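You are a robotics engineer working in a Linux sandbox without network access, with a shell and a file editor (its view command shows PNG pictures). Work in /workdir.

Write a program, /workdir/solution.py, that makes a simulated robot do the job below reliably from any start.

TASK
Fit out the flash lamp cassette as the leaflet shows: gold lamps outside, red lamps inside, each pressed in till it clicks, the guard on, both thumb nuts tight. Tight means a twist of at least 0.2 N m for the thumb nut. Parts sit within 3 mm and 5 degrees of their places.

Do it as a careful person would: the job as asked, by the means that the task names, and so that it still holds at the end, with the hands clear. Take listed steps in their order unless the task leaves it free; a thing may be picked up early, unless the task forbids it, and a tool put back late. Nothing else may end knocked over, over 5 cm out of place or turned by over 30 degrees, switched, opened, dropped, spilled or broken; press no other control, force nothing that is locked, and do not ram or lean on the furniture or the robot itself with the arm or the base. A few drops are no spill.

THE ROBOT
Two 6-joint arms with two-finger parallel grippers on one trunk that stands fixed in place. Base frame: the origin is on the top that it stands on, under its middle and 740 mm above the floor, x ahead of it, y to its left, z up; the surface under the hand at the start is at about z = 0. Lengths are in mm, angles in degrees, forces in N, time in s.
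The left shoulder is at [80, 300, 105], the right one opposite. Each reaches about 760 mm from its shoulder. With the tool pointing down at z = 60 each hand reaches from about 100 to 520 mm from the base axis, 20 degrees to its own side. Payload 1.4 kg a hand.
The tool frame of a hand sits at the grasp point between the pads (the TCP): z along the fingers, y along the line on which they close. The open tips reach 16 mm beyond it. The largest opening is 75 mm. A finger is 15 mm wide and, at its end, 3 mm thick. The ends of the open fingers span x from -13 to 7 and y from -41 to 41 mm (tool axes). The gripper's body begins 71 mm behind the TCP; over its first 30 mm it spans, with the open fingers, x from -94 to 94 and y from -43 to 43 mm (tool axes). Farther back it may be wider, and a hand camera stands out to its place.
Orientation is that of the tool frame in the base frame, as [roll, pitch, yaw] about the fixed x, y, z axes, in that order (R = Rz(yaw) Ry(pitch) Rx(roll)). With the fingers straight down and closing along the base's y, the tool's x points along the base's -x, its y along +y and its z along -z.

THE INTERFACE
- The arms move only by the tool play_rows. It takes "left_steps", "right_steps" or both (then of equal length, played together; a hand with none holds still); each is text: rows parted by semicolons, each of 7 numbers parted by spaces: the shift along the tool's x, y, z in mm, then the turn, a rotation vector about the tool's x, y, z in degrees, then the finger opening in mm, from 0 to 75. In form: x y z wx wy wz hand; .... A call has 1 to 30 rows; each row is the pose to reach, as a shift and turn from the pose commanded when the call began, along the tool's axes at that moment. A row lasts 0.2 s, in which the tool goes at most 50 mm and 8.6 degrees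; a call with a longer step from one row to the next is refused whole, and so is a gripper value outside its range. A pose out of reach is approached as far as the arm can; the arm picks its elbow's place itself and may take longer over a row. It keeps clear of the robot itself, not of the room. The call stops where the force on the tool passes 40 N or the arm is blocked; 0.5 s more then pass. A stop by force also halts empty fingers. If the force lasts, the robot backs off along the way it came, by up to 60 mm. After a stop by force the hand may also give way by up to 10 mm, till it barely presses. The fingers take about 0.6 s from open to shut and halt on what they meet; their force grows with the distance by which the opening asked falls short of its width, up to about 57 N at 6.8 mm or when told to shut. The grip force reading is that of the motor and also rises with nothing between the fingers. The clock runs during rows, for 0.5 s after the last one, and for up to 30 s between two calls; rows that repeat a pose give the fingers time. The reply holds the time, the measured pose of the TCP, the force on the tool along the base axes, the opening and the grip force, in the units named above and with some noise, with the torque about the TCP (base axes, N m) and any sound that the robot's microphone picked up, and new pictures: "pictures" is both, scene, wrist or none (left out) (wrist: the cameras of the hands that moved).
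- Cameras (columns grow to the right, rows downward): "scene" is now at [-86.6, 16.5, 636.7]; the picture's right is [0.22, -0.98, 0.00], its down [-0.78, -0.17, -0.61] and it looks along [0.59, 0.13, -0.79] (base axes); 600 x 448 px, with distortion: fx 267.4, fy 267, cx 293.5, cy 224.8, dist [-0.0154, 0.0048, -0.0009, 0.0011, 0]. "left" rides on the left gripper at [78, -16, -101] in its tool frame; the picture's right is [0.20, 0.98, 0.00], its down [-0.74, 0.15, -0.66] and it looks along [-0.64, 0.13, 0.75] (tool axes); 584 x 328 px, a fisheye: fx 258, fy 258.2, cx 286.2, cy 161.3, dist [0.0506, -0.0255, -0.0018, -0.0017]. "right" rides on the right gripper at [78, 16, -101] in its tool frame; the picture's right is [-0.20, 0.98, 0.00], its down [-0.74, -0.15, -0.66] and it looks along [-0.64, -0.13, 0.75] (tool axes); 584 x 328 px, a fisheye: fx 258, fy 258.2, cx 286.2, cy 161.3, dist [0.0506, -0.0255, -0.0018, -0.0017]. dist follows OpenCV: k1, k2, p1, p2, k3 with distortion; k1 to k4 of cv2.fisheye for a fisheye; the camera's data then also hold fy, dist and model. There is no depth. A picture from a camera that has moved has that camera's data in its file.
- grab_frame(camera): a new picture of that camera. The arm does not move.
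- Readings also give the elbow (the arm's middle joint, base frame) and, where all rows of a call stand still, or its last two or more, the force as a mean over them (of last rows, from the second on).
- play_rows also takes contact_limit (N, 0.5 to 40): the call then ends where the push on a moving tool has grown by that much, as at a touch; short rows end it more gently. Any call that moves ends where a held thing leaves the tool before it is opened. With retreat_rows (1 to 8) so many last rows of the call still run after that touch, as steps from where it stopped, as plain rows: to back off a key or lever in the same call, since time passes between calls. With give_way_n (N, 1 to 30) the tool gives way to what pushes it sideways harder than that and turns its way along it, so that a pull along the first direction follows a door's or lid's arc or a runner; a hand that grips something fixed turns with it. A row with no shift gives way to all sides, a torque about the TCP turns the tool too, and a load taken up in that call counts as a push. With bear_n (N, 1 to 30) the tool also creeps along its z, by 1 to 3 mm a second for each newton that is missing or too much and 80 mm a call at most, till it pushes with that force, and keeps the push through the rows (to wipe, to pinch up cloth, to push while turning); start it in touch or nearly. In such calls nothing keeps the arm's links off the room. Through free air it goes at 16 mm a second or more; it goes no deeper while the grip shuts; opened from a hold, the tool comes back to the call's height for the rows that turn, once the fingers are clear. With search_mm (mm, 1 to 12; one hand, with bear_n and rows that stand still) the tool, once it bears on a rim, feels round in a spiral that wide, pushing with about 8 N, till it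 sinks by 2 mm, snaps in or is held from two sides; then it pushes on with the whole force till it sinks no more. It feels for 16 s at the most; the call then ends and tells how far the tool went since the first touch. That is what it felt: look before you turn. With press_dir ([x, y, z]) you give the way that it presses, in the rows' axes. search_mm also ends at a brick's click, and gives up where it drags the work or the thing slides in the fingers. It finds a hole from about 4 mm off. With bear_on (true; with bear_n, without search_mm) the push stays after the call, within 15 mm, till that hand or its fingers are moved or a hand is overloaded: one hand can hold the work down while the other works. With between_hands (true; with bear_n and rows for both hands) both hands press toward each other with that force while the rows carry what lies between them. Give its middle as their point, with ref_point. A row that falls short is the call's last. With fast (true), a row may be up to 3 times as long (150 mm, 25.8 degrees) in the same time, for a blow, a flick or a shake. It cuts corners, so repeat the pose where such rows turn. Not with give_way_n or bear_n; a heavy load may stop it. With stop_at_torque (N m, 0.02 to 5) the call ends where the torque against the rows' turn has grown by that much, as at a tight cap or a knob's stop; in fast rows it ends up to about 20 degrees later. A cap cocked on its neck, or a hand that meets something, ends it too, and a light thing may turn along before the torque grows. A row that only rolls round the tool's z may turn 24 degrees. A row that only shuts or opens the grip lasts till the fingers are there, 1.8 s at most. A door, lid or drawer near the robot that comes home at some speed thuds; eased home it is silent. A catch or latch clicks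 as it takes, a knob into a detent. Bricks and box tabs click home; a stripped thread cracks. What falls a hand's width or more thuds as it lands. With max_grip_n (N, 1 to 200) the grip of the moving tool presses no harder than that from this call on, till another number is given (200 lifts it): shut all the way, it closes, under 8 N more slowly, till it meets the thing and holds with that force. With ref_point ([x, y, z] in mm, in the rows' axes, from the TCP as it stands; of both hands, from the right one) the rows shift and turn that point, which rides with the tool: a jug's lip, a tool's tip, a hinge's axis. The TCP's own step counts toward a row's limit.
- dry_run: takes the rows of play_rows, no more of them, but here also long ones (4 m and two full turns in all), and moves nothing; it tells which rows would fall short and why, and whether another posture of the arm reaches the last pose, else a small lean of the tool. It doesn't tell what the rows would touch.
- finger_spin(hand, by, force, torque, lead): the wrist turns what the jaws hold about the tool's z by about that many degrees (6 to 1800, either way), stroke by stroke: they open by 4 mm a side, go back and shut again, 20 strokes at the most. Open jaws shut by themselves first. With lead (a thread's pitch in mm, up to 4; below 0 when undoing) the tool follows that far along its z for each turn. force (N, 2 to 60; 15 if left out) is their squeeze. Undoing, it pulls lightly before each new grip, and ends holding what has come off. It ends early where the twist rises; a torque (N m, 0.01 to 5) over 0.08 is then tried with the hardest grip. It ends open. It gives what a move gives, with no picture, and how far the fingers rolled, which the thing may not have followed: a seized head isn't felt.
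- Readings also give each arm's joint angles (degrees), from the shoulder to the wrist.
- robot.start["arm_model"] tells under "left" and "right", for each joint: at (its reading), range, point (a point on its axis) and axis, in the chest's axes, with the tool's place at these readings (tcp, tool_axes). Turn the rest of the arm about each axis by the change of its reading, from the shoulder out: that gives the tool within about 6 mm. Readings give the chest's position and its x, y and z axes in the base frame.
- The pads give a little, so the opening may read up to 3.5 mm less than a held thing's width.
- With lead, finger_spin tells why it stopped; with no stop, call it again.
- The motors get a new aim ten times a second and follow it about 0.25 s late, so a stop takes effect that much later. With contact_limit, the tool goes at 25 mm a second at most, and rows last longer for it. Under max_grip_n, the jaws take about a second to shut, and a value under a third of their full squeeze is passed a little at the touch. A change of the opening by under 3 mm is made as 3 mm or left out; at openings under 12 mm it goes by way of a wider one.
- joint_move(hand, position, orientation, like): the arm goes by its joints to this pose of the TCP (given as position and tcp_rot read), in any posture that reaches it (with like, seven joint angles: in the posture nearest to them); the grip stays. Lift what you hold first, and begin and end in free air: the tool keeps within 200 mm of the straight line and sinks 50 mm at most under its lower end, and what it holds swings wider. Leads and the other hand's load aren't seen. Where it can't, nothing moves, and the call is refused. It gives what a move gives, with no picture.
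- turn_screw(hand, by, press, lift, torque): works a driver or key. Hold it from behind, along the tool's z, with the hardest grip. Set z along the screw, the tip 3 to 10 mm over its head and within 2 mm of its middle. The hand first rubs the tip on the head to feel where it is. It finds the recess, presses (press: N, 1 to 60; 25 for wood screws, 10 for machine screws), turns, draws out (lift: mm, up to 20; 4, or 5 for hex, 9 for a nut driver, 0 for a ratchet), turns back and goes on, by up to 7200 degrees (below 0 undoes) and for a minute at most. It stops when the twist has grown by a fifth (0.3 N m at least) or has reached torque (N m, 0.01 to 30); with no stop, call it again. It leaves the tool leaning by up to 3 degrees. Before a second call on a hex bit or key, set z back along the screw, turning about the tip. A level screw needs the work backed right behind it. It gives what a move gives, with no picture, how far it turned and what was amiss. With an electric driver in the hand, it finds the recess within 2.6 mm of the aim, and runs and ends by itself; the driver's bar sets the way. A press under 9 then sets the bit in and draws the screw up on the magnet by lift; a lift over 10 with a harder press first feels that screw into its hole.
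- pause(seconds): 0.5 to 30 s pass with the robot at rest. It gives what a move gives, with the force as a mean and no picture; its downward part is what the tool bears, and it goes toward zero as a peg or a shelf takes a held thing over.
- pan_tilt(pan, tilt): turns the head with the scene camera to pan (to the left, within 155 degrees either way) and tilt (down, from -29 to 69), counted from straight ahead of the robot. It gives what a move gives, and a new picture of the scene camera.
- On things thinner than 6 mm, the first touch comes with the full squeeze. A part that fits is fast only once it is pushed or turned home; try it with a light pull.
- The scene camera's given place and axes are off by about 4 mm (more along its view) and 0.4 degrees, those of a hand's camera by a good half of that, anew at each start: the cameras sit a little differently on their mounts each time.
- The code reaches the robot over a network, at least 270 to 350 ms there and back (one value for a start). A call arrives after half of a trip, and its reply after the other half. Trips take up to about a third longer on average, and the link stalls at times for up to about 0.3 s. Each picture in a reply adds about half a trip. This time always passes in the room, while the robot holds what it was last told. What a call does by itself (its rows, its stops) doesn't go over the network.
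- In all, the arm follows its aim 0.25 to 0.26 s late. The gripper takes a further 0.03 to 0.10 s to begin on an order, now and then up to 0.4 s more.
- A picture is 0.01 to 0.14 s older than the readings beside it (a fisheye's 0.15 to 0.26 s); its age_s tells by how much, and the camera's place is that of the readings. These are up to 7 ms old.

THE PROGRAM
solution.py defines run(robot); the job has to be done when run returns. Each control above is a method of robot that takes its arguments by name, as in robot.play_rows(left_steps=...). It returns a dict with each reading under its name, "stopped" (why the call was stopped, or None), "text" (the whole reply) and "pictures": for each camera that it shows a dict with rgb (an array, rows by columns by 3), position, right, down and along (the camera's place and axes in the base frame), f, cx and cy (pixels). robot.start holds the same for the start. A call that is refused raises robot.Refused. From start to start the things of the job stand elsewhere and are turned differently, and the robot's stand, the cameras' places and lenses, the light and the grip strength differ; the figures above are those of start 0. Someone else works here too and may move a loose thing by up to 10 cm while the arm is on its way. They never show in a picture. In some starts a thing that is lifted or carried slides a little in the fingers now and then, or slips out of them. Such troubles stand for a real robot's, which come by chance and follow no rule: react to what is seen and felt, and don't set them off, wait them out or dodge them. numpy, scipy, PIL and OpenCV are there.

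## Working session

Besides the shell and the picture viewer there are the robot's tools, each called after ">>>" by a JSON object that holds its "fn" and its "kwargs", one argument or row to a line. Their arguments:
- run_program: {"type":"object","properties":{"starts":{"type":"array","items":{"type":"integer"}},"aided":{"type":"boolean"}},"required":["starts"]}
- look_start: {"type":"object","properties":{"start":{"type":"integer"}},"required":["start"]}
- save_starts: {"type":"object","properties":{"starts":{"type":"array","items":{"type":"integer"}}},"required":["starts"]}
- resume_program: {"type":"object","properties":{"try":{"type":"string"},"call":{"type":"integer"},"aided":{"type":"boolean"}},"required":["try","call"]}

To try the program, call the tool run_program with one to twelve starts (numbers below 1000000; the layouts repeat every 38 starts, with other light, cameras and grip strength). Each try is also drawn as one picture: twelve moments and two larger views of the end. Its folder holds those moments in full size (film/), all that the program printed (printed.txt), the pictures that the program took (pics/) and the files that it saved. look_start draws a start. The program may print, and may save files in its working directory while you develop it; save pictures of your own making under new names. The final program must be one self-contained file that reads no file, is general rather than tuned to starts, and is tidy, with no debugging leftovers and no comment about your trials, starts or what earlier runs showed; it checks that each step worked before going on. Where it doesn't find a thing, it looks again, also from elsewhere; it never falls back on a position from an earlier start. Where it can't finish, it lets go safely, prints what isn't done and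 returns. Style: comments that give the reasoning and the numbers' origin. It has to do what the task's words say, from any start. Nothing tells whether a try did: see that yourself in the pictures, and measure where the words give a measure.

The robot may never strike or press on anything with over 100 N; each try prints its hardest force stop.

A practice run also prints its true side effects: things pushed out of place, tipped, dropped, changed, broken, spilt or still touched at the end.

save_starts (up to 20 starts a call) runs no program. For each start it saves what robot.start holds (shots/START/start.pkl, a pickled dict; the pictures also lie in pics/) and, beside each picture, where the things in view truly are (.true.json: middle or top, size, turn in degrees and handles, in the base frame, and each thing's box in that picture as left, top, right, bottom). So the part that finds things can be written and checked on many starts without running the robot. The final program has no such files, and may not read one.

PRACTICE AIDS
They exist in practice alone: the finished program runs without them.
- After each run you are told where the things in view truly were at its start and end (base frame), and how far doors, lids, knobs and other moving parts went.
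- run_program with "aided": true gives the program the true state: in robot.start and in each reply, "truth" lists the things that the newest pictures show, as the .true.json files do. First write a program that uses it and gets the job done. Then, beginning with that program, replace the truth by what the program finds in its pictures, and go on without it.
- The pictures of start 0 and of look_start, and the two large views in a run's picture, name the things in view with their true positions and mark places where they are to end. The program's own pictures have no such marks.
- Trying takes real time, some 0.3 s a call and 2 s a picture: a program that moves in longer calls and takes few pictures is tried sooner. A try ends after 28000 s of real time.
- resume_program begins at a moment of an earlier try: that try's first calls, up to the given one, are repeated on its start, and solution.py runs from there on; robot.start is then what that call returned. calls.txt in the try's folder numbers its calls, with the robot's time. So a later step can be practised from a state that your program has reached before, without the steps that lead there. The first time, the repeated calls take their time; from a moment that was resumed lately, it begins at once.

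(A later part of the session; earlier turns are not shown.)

```bash
cd /workdir; cat src/c_*.py src/d_*.py
```

```text
# ---------------------------------------------------------------- pictures

TABLE_RGB = np.array([80.0, 100.0, 89.0])   # the green top in a camera without a cast


class View:
    """One picture: its lens, its colour classes and, as a function of the filter's
    state, the camera's pose. `masks` are (shape, pose in the camera's axes) of the hand."""

    def __init__(self, picture, camera, state, masks=(), table=TABLE_RGB):
        self.camera, self.masks = camera, masks
        self.rgb = picture["rgb"].astype(np.float32)
        self.focal = np.array([picture["f"], picture["fy"]])
        self.middle = np.array([picture["cx"], picture["cy"]])
        self.dist, self.fisheye = picture["dist"], picture["model"] == "fisheye"
        self.usable = self._usable_pixels()
        self.table = self._table_colour(camera(state), table)
        self.classes = self._classes(cv2.GaussianBlur(self.rgb, (0, 0), 0.6) * TABLE_RGB / self.table)

    def pixels(self, points):
        """Picture positions of points given in the camera's axes (OpenCV's two lens models)."""
        side, depth, k = points[..., :2], points[..., 2], self.dist
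        if self.fisheye:
            angle = np.arctan2(length(side), depth)
            a2 = np.minimum(angle, 1.4) ** 2
            spot = unit(side) * (angle * (1 + a2 * (k[0] + a2 * (k[1] + a2 * (k[2] + a2 * k[3])))))[..., None]
        else:
            spot = np.clip(side / np.maximum(depth, 1)[..., None], -2, 2)
            r2 = (spot ** 2).sum(-1, keepdims=True)
            skew = np.array([k[3], k[2]])
            spot = spot * (1 + r2 * (k[0] + r2 * (k[1] + r2 * k[4])) + 2 * (spot @ skew)[..., None]) + r2 * skew
        return spot * self.focal + self.middle

    @staticmethod
    def sample(image, pixels):
        return map_coordinates(image, [pixels[..., 1], pixels[..., 0]], order=1)

    def _usable_pixels(self):
        """All but the rim, the fisheye's black corners and what the hand covers."""
        rows, columns = np.indices(self.rgb.shape[:2])
        usable = np.zeros(rows.shape, np.float32)
        usable[3:-3, 3:-3] = 1
        if self.fisheye:
            usable[np.hypot(columns - self.middle[0], rows - self.middle[1]) > 280] = 0
        for shape, frame in self.masks:
            for points in shape.pieces:
                # Straight edges bend in a fisheye, so their middles are projected too.
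                middles = ((points[:, None] + points) / 2).reshape(-1, 3)
                outline = cv2.convexHull(self.pixels(carry(frame, middles)).round().astype(np.int32))
                cv2.fillConvexPoly(usable, outline, 0)
        return usable

    def _table_colour(self, camera, otherwise):
        """Cast and exposure differ, so the greenish pixels that fall on the table set the white."""
        spots = self.pixels(carry(inverse(camera), grid(range(100, 620, 12), range(-450, 560, 12), [0])))
        spots = spots[self.sample(self.usable, spots) > 0.5].astype(int)
        colours = cv2.blur(self.rgb, (5, 5))[spots[:, 1], spots[:, 0]] + 1
        red, green, blue = np.log(colours).T
        excess = green - (red + blue) / 2       # 0.16 on the table under any cast, near 0 on grey
        on_table = (excess > 0.11) & (excess < 0.3) & (np.abs(red - blue) < 0.6) & (colours[:, 1] > 50)
        return np.median(colours[on_table], axis=0) if on_table.sum() > 100 else otherwise

    @staticmethod
    def _classes(rgb):
        """How well each pixel fits each colour class, from 0 to 1. The limits lie between the
        parts' colours: log(G/R), log(G/B) is (0.2, 0.1) on the table, (-1.5, -0.1) on a red
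        lamp, (-0.3, 1.2) on brass or a gold lamp, (0.6, -0.6) on a bar and about 0 on grey."""
        red, green, blue = np.moveaxis(np.log(rgb + 8), -1, 0)
        level = rgb.mean(-1) / TABLE_RGB.mean()
        out = {"blue": ramp(blue - red, 0.35, 0.8) * ramp(blue - green, 0.05, 0.3),
               "gold": ramp(green - blue, 0.2, 0.6) * ramp(red - green, 0.9, 0.6) * ramp(red - blue, 0.1, 0.4),
               "red": ramp(red - green, 0.1, 0.6) * ramp(green - blue, 0.6, 0.3)}
        plain = 1 - np.maximum.reduce(list(out.values()))
        out["table"] = plain * ramp(green - red, 0.07, 0.15) * ramp(level, 0.4, 0.55) * ramp(level, 1.8, 1.5)
        # Darkness goes on beyond 1, so that a black part still stands out from its shadow.
        out["dark"] = plain * np.maximum(2 * np.log(0.85 / (level + 0.01)), 0) * (1 - out["table"])
        out["pale"] = plain * ramp(level, 0.6, 0.9) * (1 - out["table"])
        out["hole"] = 1 - out["pale"]
        # A lamp's ceramic caps are yellower, by 0.11, than the reflector, in light and in shade.
        out["cream"] = plain * ramp(np.minimum(red, green) - blue, -0.03, 0.12) * ramp(level, 0.35, 0.55)
        return out

    def edges(self, spots, outward, colours, reach):
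        """Seek where each spot's colour class ends, within its reach in pixels along its outward
        direction. Gives the distances and which of them were found."""
        most = np.ceil(reach.max(initial=1))
        steps = np.arange(-most - 1.5, most + 1.6, 0.5)
        lines = spots[:, None] + outward[:, None] * steps[:, None]
        profile = np.zeros(lines.shape[:2])
        for colour in set(colours):
            profile[colours == colour] = self.sample(self.classes[colour], lines[colours == colour])
        away = np.abs(steps[3:-3]) / reach[:, None]
        drop = (profile[:, :-6] - profile[:, 6:]) * (away <= 1)
        best = (drop - 0.2 * away).argmax(1)
        distance = steps[3:-3][best]
        # To a fraction of a pixel, the edge is where the colour is half way between its sides.
        across = np.arange(-2, 2.1, 0.5)
        for _ in range(2):
            lines = spots[:, None] + outward[:, None] * (distance[:, None] + across)[..., None]
            rgb = np.stack([self.sample(self.rgb[..., c], lines) for c in range(3)], -1)
            rgb -= rgb[:, -1:]
            inner = np.clip((rgb * rgb[:, :1]).sum(2) / ((rgb[:, :1] ** 2).sum(2) + 1e-6), 0, 1)
            distance = distance + np.clip(0.25 * (inner[:, 1:] + inner[:, :-1]).sum(1) - 2, -1, 1)
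        return distance, drop[np.arange(len(best)), best] > 0.4

    def plan_view(self, camera, xs, ys, z, colour):
        """A colour class laid on a level plane: 1 for it, -1 against it, 0 where unseen."""
        points = np.stack(np.broadcast_arrays(xs[:, None], ys[None], float(z)), -1)
        spots = self.pixels(carry(inverse(camera), points)).astype(np.float32)
        evidence = ((2 * np.minimum(self.classes[colour], 1) - 1) * self.usable).astype(np.float32)
        return cv2.remap(evidence, spots[..., 0], spots[..., 1], cv2.INTER_LINEAR)


def mirrored(xs, ys):
    return np.unique(np.concatenate([grid(xs, ys) * signs for signs in grid(ENDS, ENDS)]), axis=0)


def circle(radius, count):
    return drum(radius, [0], sides=count)[:, :2]


def lamp_pattern(colour):
    return [(0.35, colour, 1, mirrored(range(6, 84, 12), [0])),
            (0.30, "pale", 5, mirrored((93, 98, 103), [0])),
            (0.20, "table", 0, mirrored(range(10, 80, 20), [14])),
            (0.15, "table", 0, mirrored([124], (0, 6)))]


# What a part looks like from above: (weight, colour class, height, spots). A weight below
# zero wants the class absent. The weights of a pattern add up to 1, a perfect score.
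PATTERNS = {
    "red": lamp_pattern("red"),
    "gold": lamp_pattern("gold"),
    "cassette": [(0.30, "blue", 38, mirrored((119, 131), range(10, 80, 15))),
                 (0.20, "blue", 38, mirrored((119, 125, 131), (90, 99))),
                 (-0.15, "blue", 38, mirrored((119, 125, 131), (112, 120))),
                 (-0.15, "blue", 42, mirrored((108, 142), range(10, 100, 20))),
                 (-0.20, "table", 20, mirrored(range(10, 80, 20), range(10, 100, 20)))],
    "guard": [(0.30, "dark", 15, mirrored([0], range(6, 95, 11))),
              (0.35, "pale", 1, mirrored((119, 131), range(10, 95, 14))),
              (0.20, "table", 1, mirrored((32, 85, 105), (0, 38, 76))),
              (0.15, "table", 1, np.concatenate([mirrored([143], range(10, 95, 28)), mirrored((0, 125), [112])]))],
    "nut": [(0.5, "dark", 14, np.concatenate([circle(5, 4), circle(10, 8)])),
            (0.5, "table", 14, circle(24, 16))],
    # The leaflet's frame is at the middle of its foot, with y toward the robot.
    "leaflet": [(0.35, "table", 0, grid(range(-200, 201, 25), [14])),
                (0.20, "table", 0, grid((-230, 230), (0, -20))),
                (-0.25, "table", 12, grid(range(-200, 201, 25), [-6])),
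                (-0.20, "table", 40, grid((-195, 195), (-21, -30)))],
}


def search(view, camera, kind, level, low, high, count=1, step=3.0):
    """The best matches of a part's pattern between two corners, its frame at height `level`,
    as (score, pose), best first."""
    pattern = PATTERNS[kind]
    radius = max(length(spots).max() for *_, spots in pattern)
    rim = int(radius / step) + 1
    xs, ys = (np.arange(low[i] - rim * step, high[i] + rim * step, step) for i in (0, 1))
    layers = [view.plan_view(camera, xs, ys, level + z, colour) * (weight / len(spots))
              for weight, colour, z, spots in pattern]
    rows, columns = len(xs) - 2 * rim, len(ys) - 2 * rim
    best, best_yaw = np.full((rows, columns), -1, np.float32), np.zeros((rows, columns))
    for yaw in [0] if kind == "nut" else np.arange(0, 180, 2.0):
        score = np.zeros_like(best)
        for layer, (*_, spots) in zip(layers, pattern):
            for i, j in (spots @ turn(Z * yaw)[:2, :2].T / step).round().astype(int) + rim:
                score += layer[i:i + rows, j:j + columns]
        best_yaw[score > best] = yaw
        best = np.maximum(best, score)
    found = []
    for _ in range(count):
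        i, j = np.unravel_index(best.argmax(), best.shape)
        found.append((float(best[i, j]), flat_pose(xs[i + rim], ys[j + rim], level, best_yaw[i, j])))
        # Strike out the weaker matches of the same part: those centred on its outline.
        spots = grid(xs[rim:rim + rows], ys[rim:rim + columns], [level])
        near = np.abs(carry(inverse(found[-1][1]), spots)[:, :2]) < (max(radius, 24), 20)
        best[near.all(1).reshape(best.shape)] = -1
    return found


# ---------------------------------------------------------------- an arm's geometry

class Linkage:
    """One arm as robot.start["arm_model"] gives it: base turn, three parallel pitch joints,
    wrist yaw and roll. (The model's third joint is locked.)"""

    JOINTS = [0, 1, 3, 4, 5, 6]
    SQUARE = np.array([0.0, 0, 90, 0, 90, 0])    # upper arm upright, all beyond it level

    def __init__(self, start, side):
        model, chest = start["arm_model"][side], np.array(start["chest position"], float)
        self.limits, self.at, self.points, axes = (
            np.array(model[key], float)[self.JOINTS] for key in ("range", "at", "point", "axis"))
        self.limits[2, 0] = 28      # the elbow is straight at 14 degrees and hard to steer near that
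        self.points, self.axes = self.points + chest, unit(axes)
        self.tool = pose(model["tcp"] + chest, Rotation.from_matrix(np.array(model["tool_axes"]).T).as_matrix())
        # Restate the model in the square posture, where all axes lie along the base frame's.
        points, axes = self.joint_lines(self.SQUARE)
        tool = self.forward(self.SQUARE)
        self.at, self.points, self.axes = self.SQUARE, points, axes.round()
        self.tool = pose(tool[:3, 3], tool[:3, :3].round())
        self.senses = self.axes.sum(1)      # the two arms count some of their joints in opposite ways
        self.foot = points[0] * (1, 1, 0)
        self.points[:5, 1], self.points[4:, 2] = self.foot[1], points[3, 2]
        self.points[5], self.points[2, 0] = self.points[4], points[1, 0]
        self.shoulder, self.upper, self.fore, self.link = np.diff(
            [self.foot, *self.points[1:5]], axis=0)[:, ::2]
        self.hand = (self.tool[:3, 3] - self.points[4]) @ self.tool[:3, :3]

    def _motions(self, angles):
        motions = [np.eye(4)]
        for point, axis, angle in zip(self.points, self.axes, np.moveaxis(angles - self.at, -1, 0)):
            motions.append(motions[-1] @ about(point, np.multiply.outer(angle, axis)))
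        return motions

    def forward(self, angles):
        return self._motions(angles)[-1] @ self.tool

    def joint_lines(self, angles):
        motions = np.array(self._motions(angles)[:6])
        return (carry(motions, self.points[:, None])[:, 0],
                (motions[:, :3, :3] @ self.axes[..., None])[..., 0])

    def solve(self, tool):
        """Joint angles for tool poses, elbow up; not numbers where out of reach."""
        axes = tool[..., :3, :3]
        wrist = tool[..., :3, 3] - axes @ self.hand - self.foot
        out = unit(wrist * (1, 1, 0))
        fingers = axes[..., 2]
        swing = np.arcsin(np.clip((fingers * np.cross(Z, out)).sum(-1), -1, 1))
        dip = np.arctan2(-fingers[..., 2], (fingers * out).sum(-1))
        ahead = length(wrist[..., :2]) - self.link[0] * np.cos(dip) - self.shoulder[0]
        above = wrist[..., 2] + self.link[0] * np.sin(dip) - self.shoulder[1]
        span, upper, fore = np.hypot(ahead, above), length(self.upper), length(self.fore)
        with np.errstate(invalid="ignore"):
            shoulder = np.arctan2(ahead, above) - np.arccos((upper ** 2 + span ** 2 - fore ** 2) / (2 * upper * span))
            elbow = np.arccos((span ** 2 - upper ** 2 - fore ** 2) / (2 * upper * fore))
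        elbow = elbow + np.arctan2(self.fore[1], self.fore[0]) - np.pi / 2
        back = out * np.sin(dip)[..., None] + np.multiply.outer(np.cos(dip), Z)
        roll = np.arctan2((axes[..., 1] * back).sum(-1), -(axes[..., 0] * back).sum(-1))
        angles = np.stack([np.radians(heading(out)), shoulder, elbow, dip - shoulder - elbow, swing, roll], -1)
        return self.SQUARE + np.degrees(angles) * self.senses

    def room(self, angles):
        """Degrees left to the nearest joint limit."""
        return np.nan_to_num(np.minimum(angles - self.limits[:, 0], self.limits[:, 1] - angles).min(-1), nan=-99)

    def weight_torques(self, angles):
        """Rough torque of the links' weight about each joint in N m, to which the sag is proportional."""
        points, axes = self.joint_lines(angles)
        hand = carry(self.forward(angles), np.array([[-25, 0, -80]]))[0]
        masses = [(1, 1.4, points[1:3].mean(0)), (2, 1.0, points[2:4].mean(0)),
                  (3, 0.45, points[3:5].mean(0)), (4, 0.4, points[5]), (5, 0.75, hand)]
        return sum(np.where(np.arange(6) <= joint, (np.cross(at - points, -Z) * axes).sum(1), 0) * kg * 0.0098
                   for joint, kg, at in masses)
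```

```bash
cd /workdir; cat src/e_*.py src/f_*.py
```

```text
# ---------------------------------------------------------------- the filter

class Filter:
    """Mean and covariance of all that is estimated, in blocks of numbers."""

    def __init__(self):
        self.x, self.cov = np.zeros(0), np.zeros((0, 0))

    def add(self, spread, mean=0.0):
        block = slice(len(self.x), len(self.x) + len(spread))
        self.x = np.append(self.x, np.broadcast_to(mean, len(spread)))
        self.cov = np.pad(self.cov, (0, len(spread)))
        self.loosen(block, spread)
        return block

    def loosen(self, block, spread, keep=1.0):
        """Keep a share of what is known of a block, and add new doubt."""
        self.x[block] *= keep
        self.cov[block] *= keep
        self.cov[:, block] *= keep
        self.cov[block, block] += np.diag(np.square(spread))

    def guesses(self, count):
        """The mean, and some other likely states."""
        values, vectors = np.linalg.eigh(self.cov)
        draws = np.random.default_rng(0).normal(size=(count, len(self.x)))
        return [self.x, *(self.x + draws @ (vectors * np.sqrt(np.abs(values))) @ vectors.T)]

    @staticmethod
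    def linearise(function, x):
        """A pose that depends on the state, and how a change of the state nudges it."""
        poses = function(x + 0.01 * np.eye(len(x) + 1, len(x), -1))
        return poses[0], gap(poses[0], poses[1:]).T / 0.01

    def solve(self, x, rows, misses):
        """One Gauss-Newton step from x: the state that best fits the prior and
        misses + rows @ change = 0 (unit noise), and its covariance."""
        information = rows.T @ rows
        cov = self.cov @ np.linalg.inv(np.eye(len(x)) + information @ self.cov)
        return self.x + cov @ (information @ (x - self.x) - rows.T @ misses), (cov + cov.T) / 2


class Thing:
    """A part and its estimated pose, on the table or riding on a holder (an arm or another part)."""

    def __init__(self, estimate, kind, shape=None):
        self.estimate, self.kind, self.shape = estimate, kind, shape or SHAPES[kind]
        self.block = estimate.add(np.zeros(6))
        self.frame = self.holder = None

    def put(self, frame, spread, holder=None):
        """Set its pose, in the holder's frame if it has one, and the doubt about that pose."""
        self.frame, self.holder = frame, holder
        self.estimate.loosen(self.block, spread, keep=0)

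    def doubt(self, spread):
        self.estimate.loosen(self.block, spread)

    def local(self, x=None):
        return self.frame @ nudge((self.estimate.x if x is None else x)[..., self.block])

    def at(self, x=None):
        return self.holder.at(x) @ self.local(x) if self.holder else self.local(x)


def visible_outline(view, thing, others, x):
    """The points of a thing's outline that the picture should show as colour edges:
    the points, their pixels, the outward directions there and the colour classes."""
    camera = view.camera(x)
    frame = inverse(camera) @ thing.at(x)
    eye = inverse(frame)[:3, 3]
    pixel = 1 / view.focal[0]
    points, outward, piece = thing.shape.outline(eye, 3 * pixel)
    outward = outward * (length(points - eye) * pixel)[:, None]     # now about a pixel long
    colours = thing.shape.colours[piece]
    probes = np.concatenate([points - 1.5 * outward, points + 2.5 * outward])
    depth, colour = thing.shape.hit(eye, probes)
    for other in others:
        into = inverse(other.at(x)) @ thing.at(x)
        other_depth, other_colour = other.shape.hit(carry(into, eye[None])[0], carry(into, probes))
        colour, depth = np.where(other_depth < depth, other_colour, colour), np.minimum(other_depth, depth)
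    (inner, outer), outer_depth = np.split(colour, 2), depth[len(points):]
    seen = (inner == colours) & (outer_depth > 0.98) & ((outer != colours) | np.isinf(outer_depth))
    spots = view.pixels(carry(frame, points))
    across = unit(view.pixels(carry(frame, points + outward)) - spots)
    # Seen at a slant, the outward direction is no longer square to the edge; make it so.
    along = unit(view.pixels(carry(frame, points + np.cross(unit(points - eye), outward))) - spots)
    across = unit(across - along * (across * along).sum(1, keepdims=True))
    if thing.kind != "finger":
        seen &= np.minimum(*(view.sample(view.usable, spots + 3 * side * across) for side in ENDS)) > 0.9
    return points[seen], spots[seen], across[seen], colours[seen]


def edge_rows(view, thing, points, across, x):
    """Where outline points fall in the picture at state x, and how a change of the state
    moves them across their edges."""
    frame, by_state = Filter.linearise(lambda s: inverse(view.camera(s)) @ thing.at(s), x)
    spots = view.pixels(carry(frame @ nudge(0.01 * np.eye(7, 6, -1)), points))
    return spots[0], ((spots[1:] - spots[0]) * across).sum(2).T / 0.01 @ by_state


# A state that fits a picture, and the share of each thing's outline that then lies on an edge.
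Fit = namedtuple("Fit", "x cov shares")


def fit_outlines(estimate, view, things, scenery, hint=None):
    """Fit the things' outlines to a picture's edges; `scenery` may hide them. A `hint` is the first
    thing's pose in the camera's axes as a search found it; the fit then starts from there."""
    x = estimate.x.copy()
    for _ in range(0 if hint is None else 3):
        frame, by_state = estimate.linearise(lambda s: inverse(view.camera(s)) @ things[0].at(s), x)
        doubt = np.array([2, 2, 8, 3, 3, 2])    # a search tells x, y and yaw better than the rest
        x = estimate.solve(x, by_state / doubt[:, None], gap(hint, frame) / doubt)[0]
    shares, cov = {}, estimate.cov
    for most in (10, 6, 3, 2) if hint is None else (14, 10, 10, 6, 3, 2):
        pairs = []
        for thing in things:
            others = [other for other in dict.fromkeys(things + scenery) if other is not thing and other.kind != "finger"]
            points, spots, across, colours = visible_outline(view, thing, others, x)
            rows = edge_rows(view, thing, points, across, x)[1]
            doubt = np.sqrt(np.maximum((rows @ estimate.cov * rows).sum(1), 0))
            distance, found = view.edges(spots, across, colours, np.minimum(2 + 2.5 * doubt, most))
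            shares[thing] = (found & (np.abs(distance) < 1.2)).sum() / max(len(found), 12)
            pairs.append((thing, points[found], across[found], (spots + across * distance[:, None])[found]))
            thing.seen = (spots, across, colours, distance, found, points, shares[thing])  # DEV
        for _ in range(2):
            tables = []
            for thing, points, across, targets in pairs:
                spots, rows = edge_rows(view, thing, points, across, x)
                misses = ((spots - targets) * across).sum(1)
                # Neighbouring points err alike: a thing's points count as 30 good to 0.5 pixels.
                # Far ones count less, as they may belong to some other edge.
                weight = 1 / (0.5 * np.sqrt(max(len(points) / 30, 1) * (1 + (3 * misses / most) ** 2)))
                table = np.column_stack([rows, misses]) * weight[:, None]
                # Blur and gloss swell or shrink a whole outline by some 0.3 pixels: discount that.
                common = (1 - 1 / np.sqrt(1 + 0.3 ** 2 * weight @ weight)) / (weight @ weight + 1e-9)
                tables.append(table - common * np.outer(weight, weight @ table))
            table = np.concatenate(tables)
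            x, cov = estimate.solve(x, table[:, :-1], table[:, -1])
    return Fit(x, cov, shares)


# ---------------------------------------------------------------- an arm

# The hand cameras' usual places in the tool's axes: shift and rotation vector.
MOUNTS = {"left": (78.27, -16.11, -100.57, -34.34, -27.97, 74.70),
          "right": (78.04, 16.29, -100.92, -29.51, -36.26, 96.82)}
SLACK = np.array([0.6, 0.6, 0.6, 0.15, 0.15, 0.15])     # what the error model leaves unexplained
BENDING = np.array([1.2, 1.2, 1.2, 0.5, 0.5, 0.5])      # and how far the arm bends in touch


class ArmErrors:
    """Where an arm's tool and camera truly are, given its readings."""

    def __init__(self, start, side, estimate):
        self.side, self.estimate, self.linkage = side, estimate, Linkage(start, side)
        self.offsets = estimate.add([3, 3, 3, 4, 3, 3])
        self.sag = estimate.add([0, 0.04, 0.05, 0.3, 0.3, 0], [0, 0.05, 0.05, 0.45, 0.45, 0])   # degrees per N m
        self.lash = estimate.add([0.06], -0.1)      # the base joint's link trails its motor
        self.stand = estimate.add([8, 4, 3, 0.6, 0.8, 0])
        self.mount = estimate.add([2, 2, 2, 0.25, 0.25, 0.25])
        self.slack = estimate.add(SLACK)
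        self.fingers = [Thing(estimate, "finger", FINGERS[end]) for end in ENDS]
        self.angles, self.table = None, TABLE_RGB

    def note(self, reply, command=None):
        """Take a reply's readings. The command tells which way the base joint is being drawn."""
        self.read = pose(reply[self.side + "_position"],
                         Rotation.from_euler("xyz", reply[self.side + "_tcp_rot"], degrees=True).as_matrix())
        self.width = reply[self.side + "_gripper_width"]
        angles = self.linkage.solve(self.read)
        lag = 0 if command is None else self.linkage.solve(command)[0] - angles[0]
        self.pull = np.clip(np.nan_to_num(lag) / 0.15, -1, 1)
        if self.angles is not None:
            keep = np.exp(-length(angles - self.angles) / 60)
            self.estimate.loosen(self.slack, SLACK * np.sqrt(1 - keep ** 2), keep)
        self.angles, self.torques = angles, self.linkage.weight_torques(angles)
        for end, finger in zip(ENDS, self.fingers):
            finger.put(pose(Y * end * self.width / 2), np.zeros(6), self)

    def _stand(self, x):
        return pose(self.linkage.foot) @ nudge(x[..., self.stand]) @ pose(-self.linkage.foot)

    def _joint_errors(self, x, torques):
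        return x[..., self.offsets] + x[..., self.sag] * torques + x[..., self.lash] * self.pull * np.eye(6)[0]

    def at(self, x=None, angles=None):
        """The tool's true pose now, or roughly what it would be at other joint readings."""
        x = self.estimate.x if x is None else x
        angles = self.angles if angles is None else angles
        tool = self.linkage.forward(angles + self._joint_errors(x, self.torques))
        return self._stand(x) @ tool @ nudge(x[..., self.slack])

    def camera(self, x):
        return self.at(x) @ nudge(MOUNTS[self.side]) @ nudge(x[..., self.mount])

    def view(self, picture):
        x = self.estimate.x
        into_camera = inverse(self.camera(x))
        view = View(picture, self.camera, x, [(f.shape, into_camera @ f.at()) for f in self.fingers], self.table)
        self.table = view.table
        self.estimate.loosen(self.slack, SLACK / 4)
        return view
```

```bash
cd /workdir; cat src/g_*.py src/h_*.py src/i_*.py
```

```text
class Arm(ArmErrors):
    """Moves one arm to true poses."""

    ROW_MM, ROW_DEGREES, MOST_ROWS = 45.0, 8.0, 30      # a little inside play_rows' limits
    STIFFNESS = np.array([1.4, 1.4, 1.4, 0.17, 0.17, 0.17])     # N m per degree, from force and joint readings

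    def __init__(self, robot, side, estimate):
        super().__init__(robot.start, side, estimate)
        self.robot, self.opening = robot, 75.0
        self.note(robot.start)
        self.command, self.reply = self.read, robot.start
        self.load, self.clicks = None, 0
        # The hand's corners in the tool's axes: those of the gripper's body and of the camera's case.
        self.body = np.concatenate([grid((-94, -45, 5), (-43, 43), [-71]),
                                    carry(nudge(MOUNTS[side]), grid((-21, 21), (-21, 21), (-23, 0)))])
        # Joint angles from which the base can turn freely, high over all that lies on the table.
        self.cruise = self.linkage.solve(hand_pose(self.linkage.foot + (300, 0, 135), 0, 10))

    def angles_for(self, tool):
        """The joint readings at which the tool truly is at this pose."""
        x = self.estimate.x
        angles = self.linkage.solve(inverse(self._stand(x)) @ tool)
        if np.isnan(angles).any():
            raise Trouble(f"a pose is out of the {self.side} arm's reach")
        angles -= x[self.offsets] + x[self.sag] * self.linkage.weight_torques(angles)
        keep = np.exp(-length(angles - self.angles) / 60)
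        finer = self.linkage.solve(self.linkage.forward(angles) @ inverse(nudge(keep * x[self.slack])))
        return np.where(np.isnan(finer).any(), angles, finer)

    def aim(self, tool):
        """The read pose to command for a true pose."""
        return self.linkage.forward(self.angles_for(tool))

    def room(self, tools):
        """Degrees left to the nearest limit at these poses. Both count: the controller's,
        which go by the readings, and the joints' hard stops, which do not."""
        x = self.estimate.x
        angles = self.linkage.solve(inverse(self._stand(x)) @ tools)
        return np.minimum(self.linkage.room(angles), self.linkage.room(angles - x[self.offsets]))

    def _rows(self, poses):
        return {self.side + "_steps": "; ".join(
            " ".join(f"{value:.2f}" for value in (*row, self.opening)) for row in gap(self.command, np.array(poses)))}

    def allows(self, tool):
        """Whether the controller, which keeps the hand off the arm's own base, would go there."""
        return "every row is in reach" in self.robot.dry_run(**self._rows([self.aim(tool)]))["text"]

    def play(self, poses, opening=None, look=False, free=True, may_stop=False, **options):
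        """Play read poses as rows, and give the last reply.

        Rows count from the commanded pose, which is not reported. While the tool is `free`,
        we take that pose to lie most of the way to the reading: then the next move also undoes
        most of this one's lag. In touch, that would only make it push harder each time."""
        self.opening = self.opening if opening is None else opening
        for first in range(0, len(poses), self.MOST_ROWS):
            part = poses[first:first + self.MOST_ROWS]
            last = first + self.MOST_ROWS >= len(poses)
            self.reply = self.robot.play_rows(
                pictures="wrist" if look and last else "none", **self._rows(part), **options)
            self.note(self.reply, part[-1])
            lag = gap(self.read, part[-1])
            short = "out of reach" in self.reply["text"] and (length(lag[:3]) > 10 or length(lag[3:]) > 4)
            mishap = self.reply["stopped"] or (free and short and "short of its goal")
            trust = 0.0 if mishap else 0.3 if last and free else 1.0
            self.command = self.read @ nudge(trust * lag)
            self.clicks += bool(self.reply.get("heard") == "snap")
            trace(self, len(part), options)  # DEV
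            if mishap:
                break
        if not free:
            self.estimate.loosen(self.slack, BENDING)
        if self.load and (self.width < self.load.width - 4 or "left the tool" in (self.reply["stopped"] or "")):
            kind, self.load = self.load.name, None
            raise Trouble(f"the {kind} has slipped out of the fingers")
        if mishap and not may_stop:
            raise Trouble(f"the {self.side} arm was {mishap}")
        return self.reply

    def rows_along(self, poses, speed):
        """Rows that follow a finely given path, as fast as allowed, easing in and out."""
        steps = gap(poses[:-1], poses[1:])
        cost = np.cumsum(np.maximum(length(steps[:, :3]) / self.ROW_MM, length(steps[:, 3:]) / self.ROW_DEGREES))
        pace = np.r_[0.5, np.ones(int(cost[-1] / speed)), 0.5]
        marks = np.cumsum(pace) / pace.sum() * cost[-1]
        places = np.interp(marks, np.r_[0, cost], np.arange(len(poses)))
        before = np.minimum(places.astype(int), len(steps) - 1)
        return list(poses[before] @ nudge(steps[before] * (places - before)[:, None]))

    def arrive(self, rows, settle=False, **options):
        """Play rows and come to rest. Friction holds the joints up to half a degree short.
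        To `settle`, a fading shake lets them creep to the command, to about 0.5 mm at the tool."""
        shake = 0.6 * np.linspace(1, 0.15, 8) * np.resize([1, -1], 8)
        shaken = self.linkage.forward(self.linkage.solve(rows[-1]) + np.outer(shake, [1, 1, -1, 1, 1, 1]))
        return self.play(rows + list(shaken) * settle + [rows[-1]] * 2, **options)

    def slide(self, tool, speed=0.5, **options):
        """Go in a straight line."""
        steps = np.linspace(0, 1, 12)[:, None] * gap(self.command, self.aim(tool))
        return self.arrive(self.rows_along(self.command @ nudge(steps), speed), **options)

    def joint_path(self, postures):
        postures = [self.angles, *postures]
        return np.concatenate([np.linspace(a, b, 25) for a, b in zip(postures, postures[1:])])

    def swing(self, postures, **options):
        """Go by the joints through the postures."""
        poses = self.linkage.forward(self.joint_path(postures))
        poses[0] = self.command
        return self.arrive(self.rows_along(poses, 1.0), **options)

    def stay(self, rows=3, **options):
        return self.play([self.command] * rows, free=False, **options)

    def push(self, touch, start, end, **options):
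        """Go from one downward force to another. `touch` is the command that barely touches.

        Each joint is a spring, so each is wound by its share of the force. A command that only went
        deeper would bend the soft wrist and pry sideways; this one also unwinds to a known pose."""
        angles = self.linkage.solve(touch)
        points, axes = self.linkage.joint_lines(angles)
        levers = (np.cross(touch[:3, 3] - points, -Z) * axes).sum(1) / 1000
        forces = np.linspace(start, end, int(abs(end - start) / 4) + 2)[1:]
        rows = self.linkage.forward(angles + np.outer(forces, levers / self.STIFFNESS))
        return self.arrive(list(rows), free=False, **options)

    def twist(self):
        """The torque in N m against a clockwise turn. It is taken about the tool's z, where the
        roll joint alone bears it: the other joints' friction would swamp it."""
        return -float(np.array(self.reply[self.side + "_torque"]) @ self.read[:3, 2])

    def picture(self):
        """The hand camera's view, from the last reply if that has one."""
        pictures = self.reply.get("pictures") or {}
        if self.side not in pictures:
            pictures = self.robot.grab_frame(camera=self.side)["pictures"]
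        return self.view(pictures[self.side])


# ---------------------------------------------------------------- the parts and their grips

def grip_poses(spots, yaw, pitch, roll, width, level):
    """Tool poses, in a part's frame, with the spots in the middle of the pads and the shut
    fingers' tips on the table, `level` below. The table thus fixes how deep the grip is."""
    tools = hand_pose(np.zeros(3), yaw, pitch, roll)
    # A finger's middle line starts 0.75 mm off the tool's axis at the tip and slants at 0.44.
    middle_line = carry(tools, np.array([[0.75, 0, TIP], [0.75 - 0.44, 0, TIP - 1]]))
    tip, upward = middle_line[:, 0], middle_line[:, 1] - middle_line[:, 0]
    corners = carry(tools, grid((-4.5, 6), (-width / 2 - 3, width / 2 + 3), [TIP]))
    depth = (spots[:, 2] + level + corners[..., 2].min(1) - tip[:, 2]) / upward[:, 2]
    return pose(spots - tip - depth[:, None] * upward) @ tools


class Piece(Thing):
    """A thing of the job. Each sort states, in its own frame:

    level: the frame's height when it lies on the table
    extent: half its length and width, and its top
    turns: the turns that leave it looking the same
    least_score: a search that scores less has found something else
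    """
    level, turns = 0.0, pose(rotation=turn(np.outer([0, 180], Z)))

    def alike(self, frame):
        """Of the poses that look like this one, the nearest to its own."""
        frames = frame @ self.turns
        return frames[length(gap(self.at(), frames)[:, 3:]).argmin()]


class Cassette(Piece):
    extent, least_score = (135.0, 104.0, STUD_TOP), 0.35


class Part(Piece):
    """A piece to be fitted. Each sort also states:

    grips, grip_costs: the ways to hold it, and how much worse each is than the best
    width, opening: of the fingers on it, and round it
    shove: how far it may lie off when the jaws have shut on it, as a shift and a turn
    play: how far it may move in the jaws unnoticed
    rim: how high over its place it first touches the cassette
    pins: the points that have to meet the cassette
    """

    def __init__(self, estimate, kind, cassette, place):
        super().__init__(estimate, kind)
        self.cassette, self.place = cassette, pose(place)
        self.done = False

    def seat(self):
        return self.cassette.at() @ self.place

    def off_seat(self):
        """How far each of its pins is from where it belongs, in the seat's axes."""
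        return carry(inverse(self.seat()) @ self.at(), self.pins) - self.pins

    def corners(self):
        long, wide, top = self.extent
        return grid((-long, 0, long), (-wide, 0, wide), (-self.level, top))


class Lamp(Part):
    level, extent, least_score = CAP_HALF_HEIGHT, (LAMP_HALF, CAP_HALF_WIDTH, CAP_HALF_HEIGHT), 0.45
    width, opening, rim = 11.0, 30.0, 14.0
    pins = grid((-98, 98), [0], [0])
    shove, play = np.array([[2, 1, 0.2, 2, 0.1, 0.7], [1.0, 0.3, 0.6, 1.0, 0.7, 0.3]])
    # Held off its middle toward the camera, both caps show. The round tube lets the hand lean.
    _back, _pitch, _roll = grid((30, 42, 54, 66), range(-10, 31, 5), range(-24, 25, 6)).T
    grips = grip_poses(np.outer(-_back, X), 0, _pitch, _roll, width, level)
    grip_costs = ((_back - 40) / 35) ** 2 + ((_pitch - 12) / 25) ** 2 + (_roll / 17) ** 2

    @property
    def name(self):
        return self.kind + " lamp"


class Guard(Part):
    name = "guard"
    extent, least_score = (135.0, 98.0, HANDLE_TOP), 0.4
    width, opening, rim = 13.7, 40.0, STUD_TOP - BAR_TOP
    pins = grid((-STUD_X, STUD_X), [0], [0])
    shove, play = np.array([[1, 2, 0.2, 0.1, 0.1, 0.7], [0.3, 1.0, 0.6, 0.7, 0.7, 0.3]])
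    # By the handle, between two wires; at its middle it hangs level.
    _back, _pitch = grid((0, SLOT_PITCH), range(-10, 31, 4)).T
    grips = grip_poses(np.outer(-_back, Y) + 12 * Z, 90, _pitch, 0, width, 0)
    grip_costs = (_back / 35) ** 2 + ((_pitch - 8) / 25) ** 2


class Nut(Part):
    name = "thumb nut"
    extent, least_score = (NUT_RADIUS, NUT_RADIUS, NUT_TOP), 0.8
    width, opening, rim = 25.6, 44.0, 4.0
    turns = pose(rotation=turn(np.outer(np.arange(0, -360, -10), Z)))      # clockwise, as it tightens
    pins = np.zeros((1, 3))
    shove, play = np.array([[2, 1, 0.2, 0, 0, 0], [1.0, 0.3, 0.6, 0.3, 0.5, 0]])
    _pitch = np.arange(-20.0, 41, 5)
    grips = grip_poses(np.outer(np.ones(len(_pitch)), 12.5 * Z), 0, _pitch, 0, width, 0)
    grip_costs = (_pitch / 22) ** 2


SORTS = {"red": Lamp, "gold": Lamp, "guard": Guard, "nut": Nut}

# The leaflet's steps in its order, with each part's place in the cassette's frame.
# A nut's place is where it rests on the stud's thread, before it is turned.
STEPS = ([("red", (0, SLOT_PITCH * slot, SEAT_Z)) for slot in (0, -1, 1)]
         + [("gold", (0, SLOT_PITCH * slot, SEAT_Z)) for slot in (-2, 2)]
         + [("guard", (0, 0, BAR_TOP))]
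         + [("nut", (STUD_X * end, 0, STUD_TOP - Nut.rim)) for end in ENDS])


# ---------------------------------------------------------------- the bench

Sighting = namedtuple("Sighting", "kind score frame")


def outside(points, frame, extent):
    """How far points are outside an upright box: half its length and width, and its top."""
    local = (points - frame[:3, 3]) @ frame[:3, :3]
    return np.maximum(np.maximum(np.abs(local[..., 0]) - extent[0], np.abs(local[..., 1]) - extent[1]),
                      local[..., 2] - extent[2])


class Bench:
    """What stands and lies on the table, as far as the pictures have told."""

    LOW, HIGH = np.array([0, -680]), np.array([720, 740])   # all that the arms can reach ahead
    CELL = 5

    def __init__(self, estimate, feet):
        self.cassette, self.feet = Cassette(estimate, "cassette"), feet
        self.leaflet, self.leaflet_score = None, 0.0
        self.loose = []
        self.bare = None

    def on_cassette(self, frame):
        return outside(frame[:3, 3], self.cassette.at(), self.cassette.extent) < 0

    def sight(self, view, camera, kind, count, low=LOW, high=HIGH):
        """The parts of one kind that a picture shows on the table."""
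        sort = SORTS[kind]
        return [Sighting(kind, score, frame) for score, frame in search(view, camera, kind, sort.level, low, high, count)
                if score > sort.least_score and not self.on_cassette(frame)]

    def chart(self, view, camera):
        """Note the leaflet's place, and where the table is bare."""
        score, frame = search(view, camera, "leaflet", 0, (480, -450), (720, 450), step=4)[0]
        if score > self.leaflet_score:
            self.leaflet, self.leaflet_score = frame, score
        xs, ys = (np.arange(low, high, self.CELL) for low, high in zip(self.LOW, self.HIGH))
        self.bare = cv2.blur(view.plan_view(camera, xs, ys, 0, "table"), (3, 3)) > -0.1

    def clearance(self, points):
        """How far points are from the table and all that stands on it."""
        distances = [points[..., 2], outside(points, self.cassette.at(), self.cassette.extent)]
        distances += [length((points - foot)[..., :2]) - 58 for foot in self.feet]      # the arms' columns
        # The leaflet is 420 mm wide and 265 high, and leans back by 28 degrees or more.
        across, front, up = np.moveaxis((points - self.leaflet[:3, 3]) @ self.leaflet[:3, :3], -1, 0)
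        distances.append(np.maximum.reduce([np.abs(across) - 220, 0.88 * front + 0.47 * up - 5, up - 265]))
        return np.minimum.reduce(distances)

    def loose_clearance(self, points, but):
        """How far points are from the loose parts, leaving out the one in hand."""
        distance, own = np.full(points.shape[:-1], np.inf), but.at()
        for kind, _, frame in self.loose:
            if kind != but.kind or apart(frame, own) > 25:
                distance = np.minimum(distance, outside(points, frame, SORTS[kind].extent))
        return distance

    def free_spots(self, part):
        """Poses at which a part can lie with room for the fingers all round it."""
        cells = self.LOW + self.CELL * np.moveaxis(np.indices(self.bare.shape), 0, -1)
        points = np.dstack([cells, np.full(self.bare.shape, 10)])
        bare = self.bare | (outside(points, part.at(), part.extent) < 22)     # 22 takes in its shadow
        bare &= (self.loose_clearance(points, part) > 0) & (self.clearance(points) > 9)
        room = cv2.distanceTransform(bare.astype(np.uint8), cv2.DIST_L2, 3) * self.CELL
        yaws = [0] if part.kind == "nut" else range(0, 180, 15)
        x, y, yaw = grid(range(140, 500, 20), range(-400, 520, 20), yaws).T
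        spots = pose(np.column_stack([x, y, np.full_like(x, part.level)]), turn(np.outer(yaw, Z)))
        outline = grid(*[np.linspace(-half, half, int(half / 10) + 2) for half in part.extent[:2]], [0])
        rows, columns = np.moveaxis((carry(spots, outline)[..., :2] - self.LOW) / self.CELL, -1, 0)
        return spots[map_coordinates(room, [rows, columns], order=0).min(1) >= 20]
```

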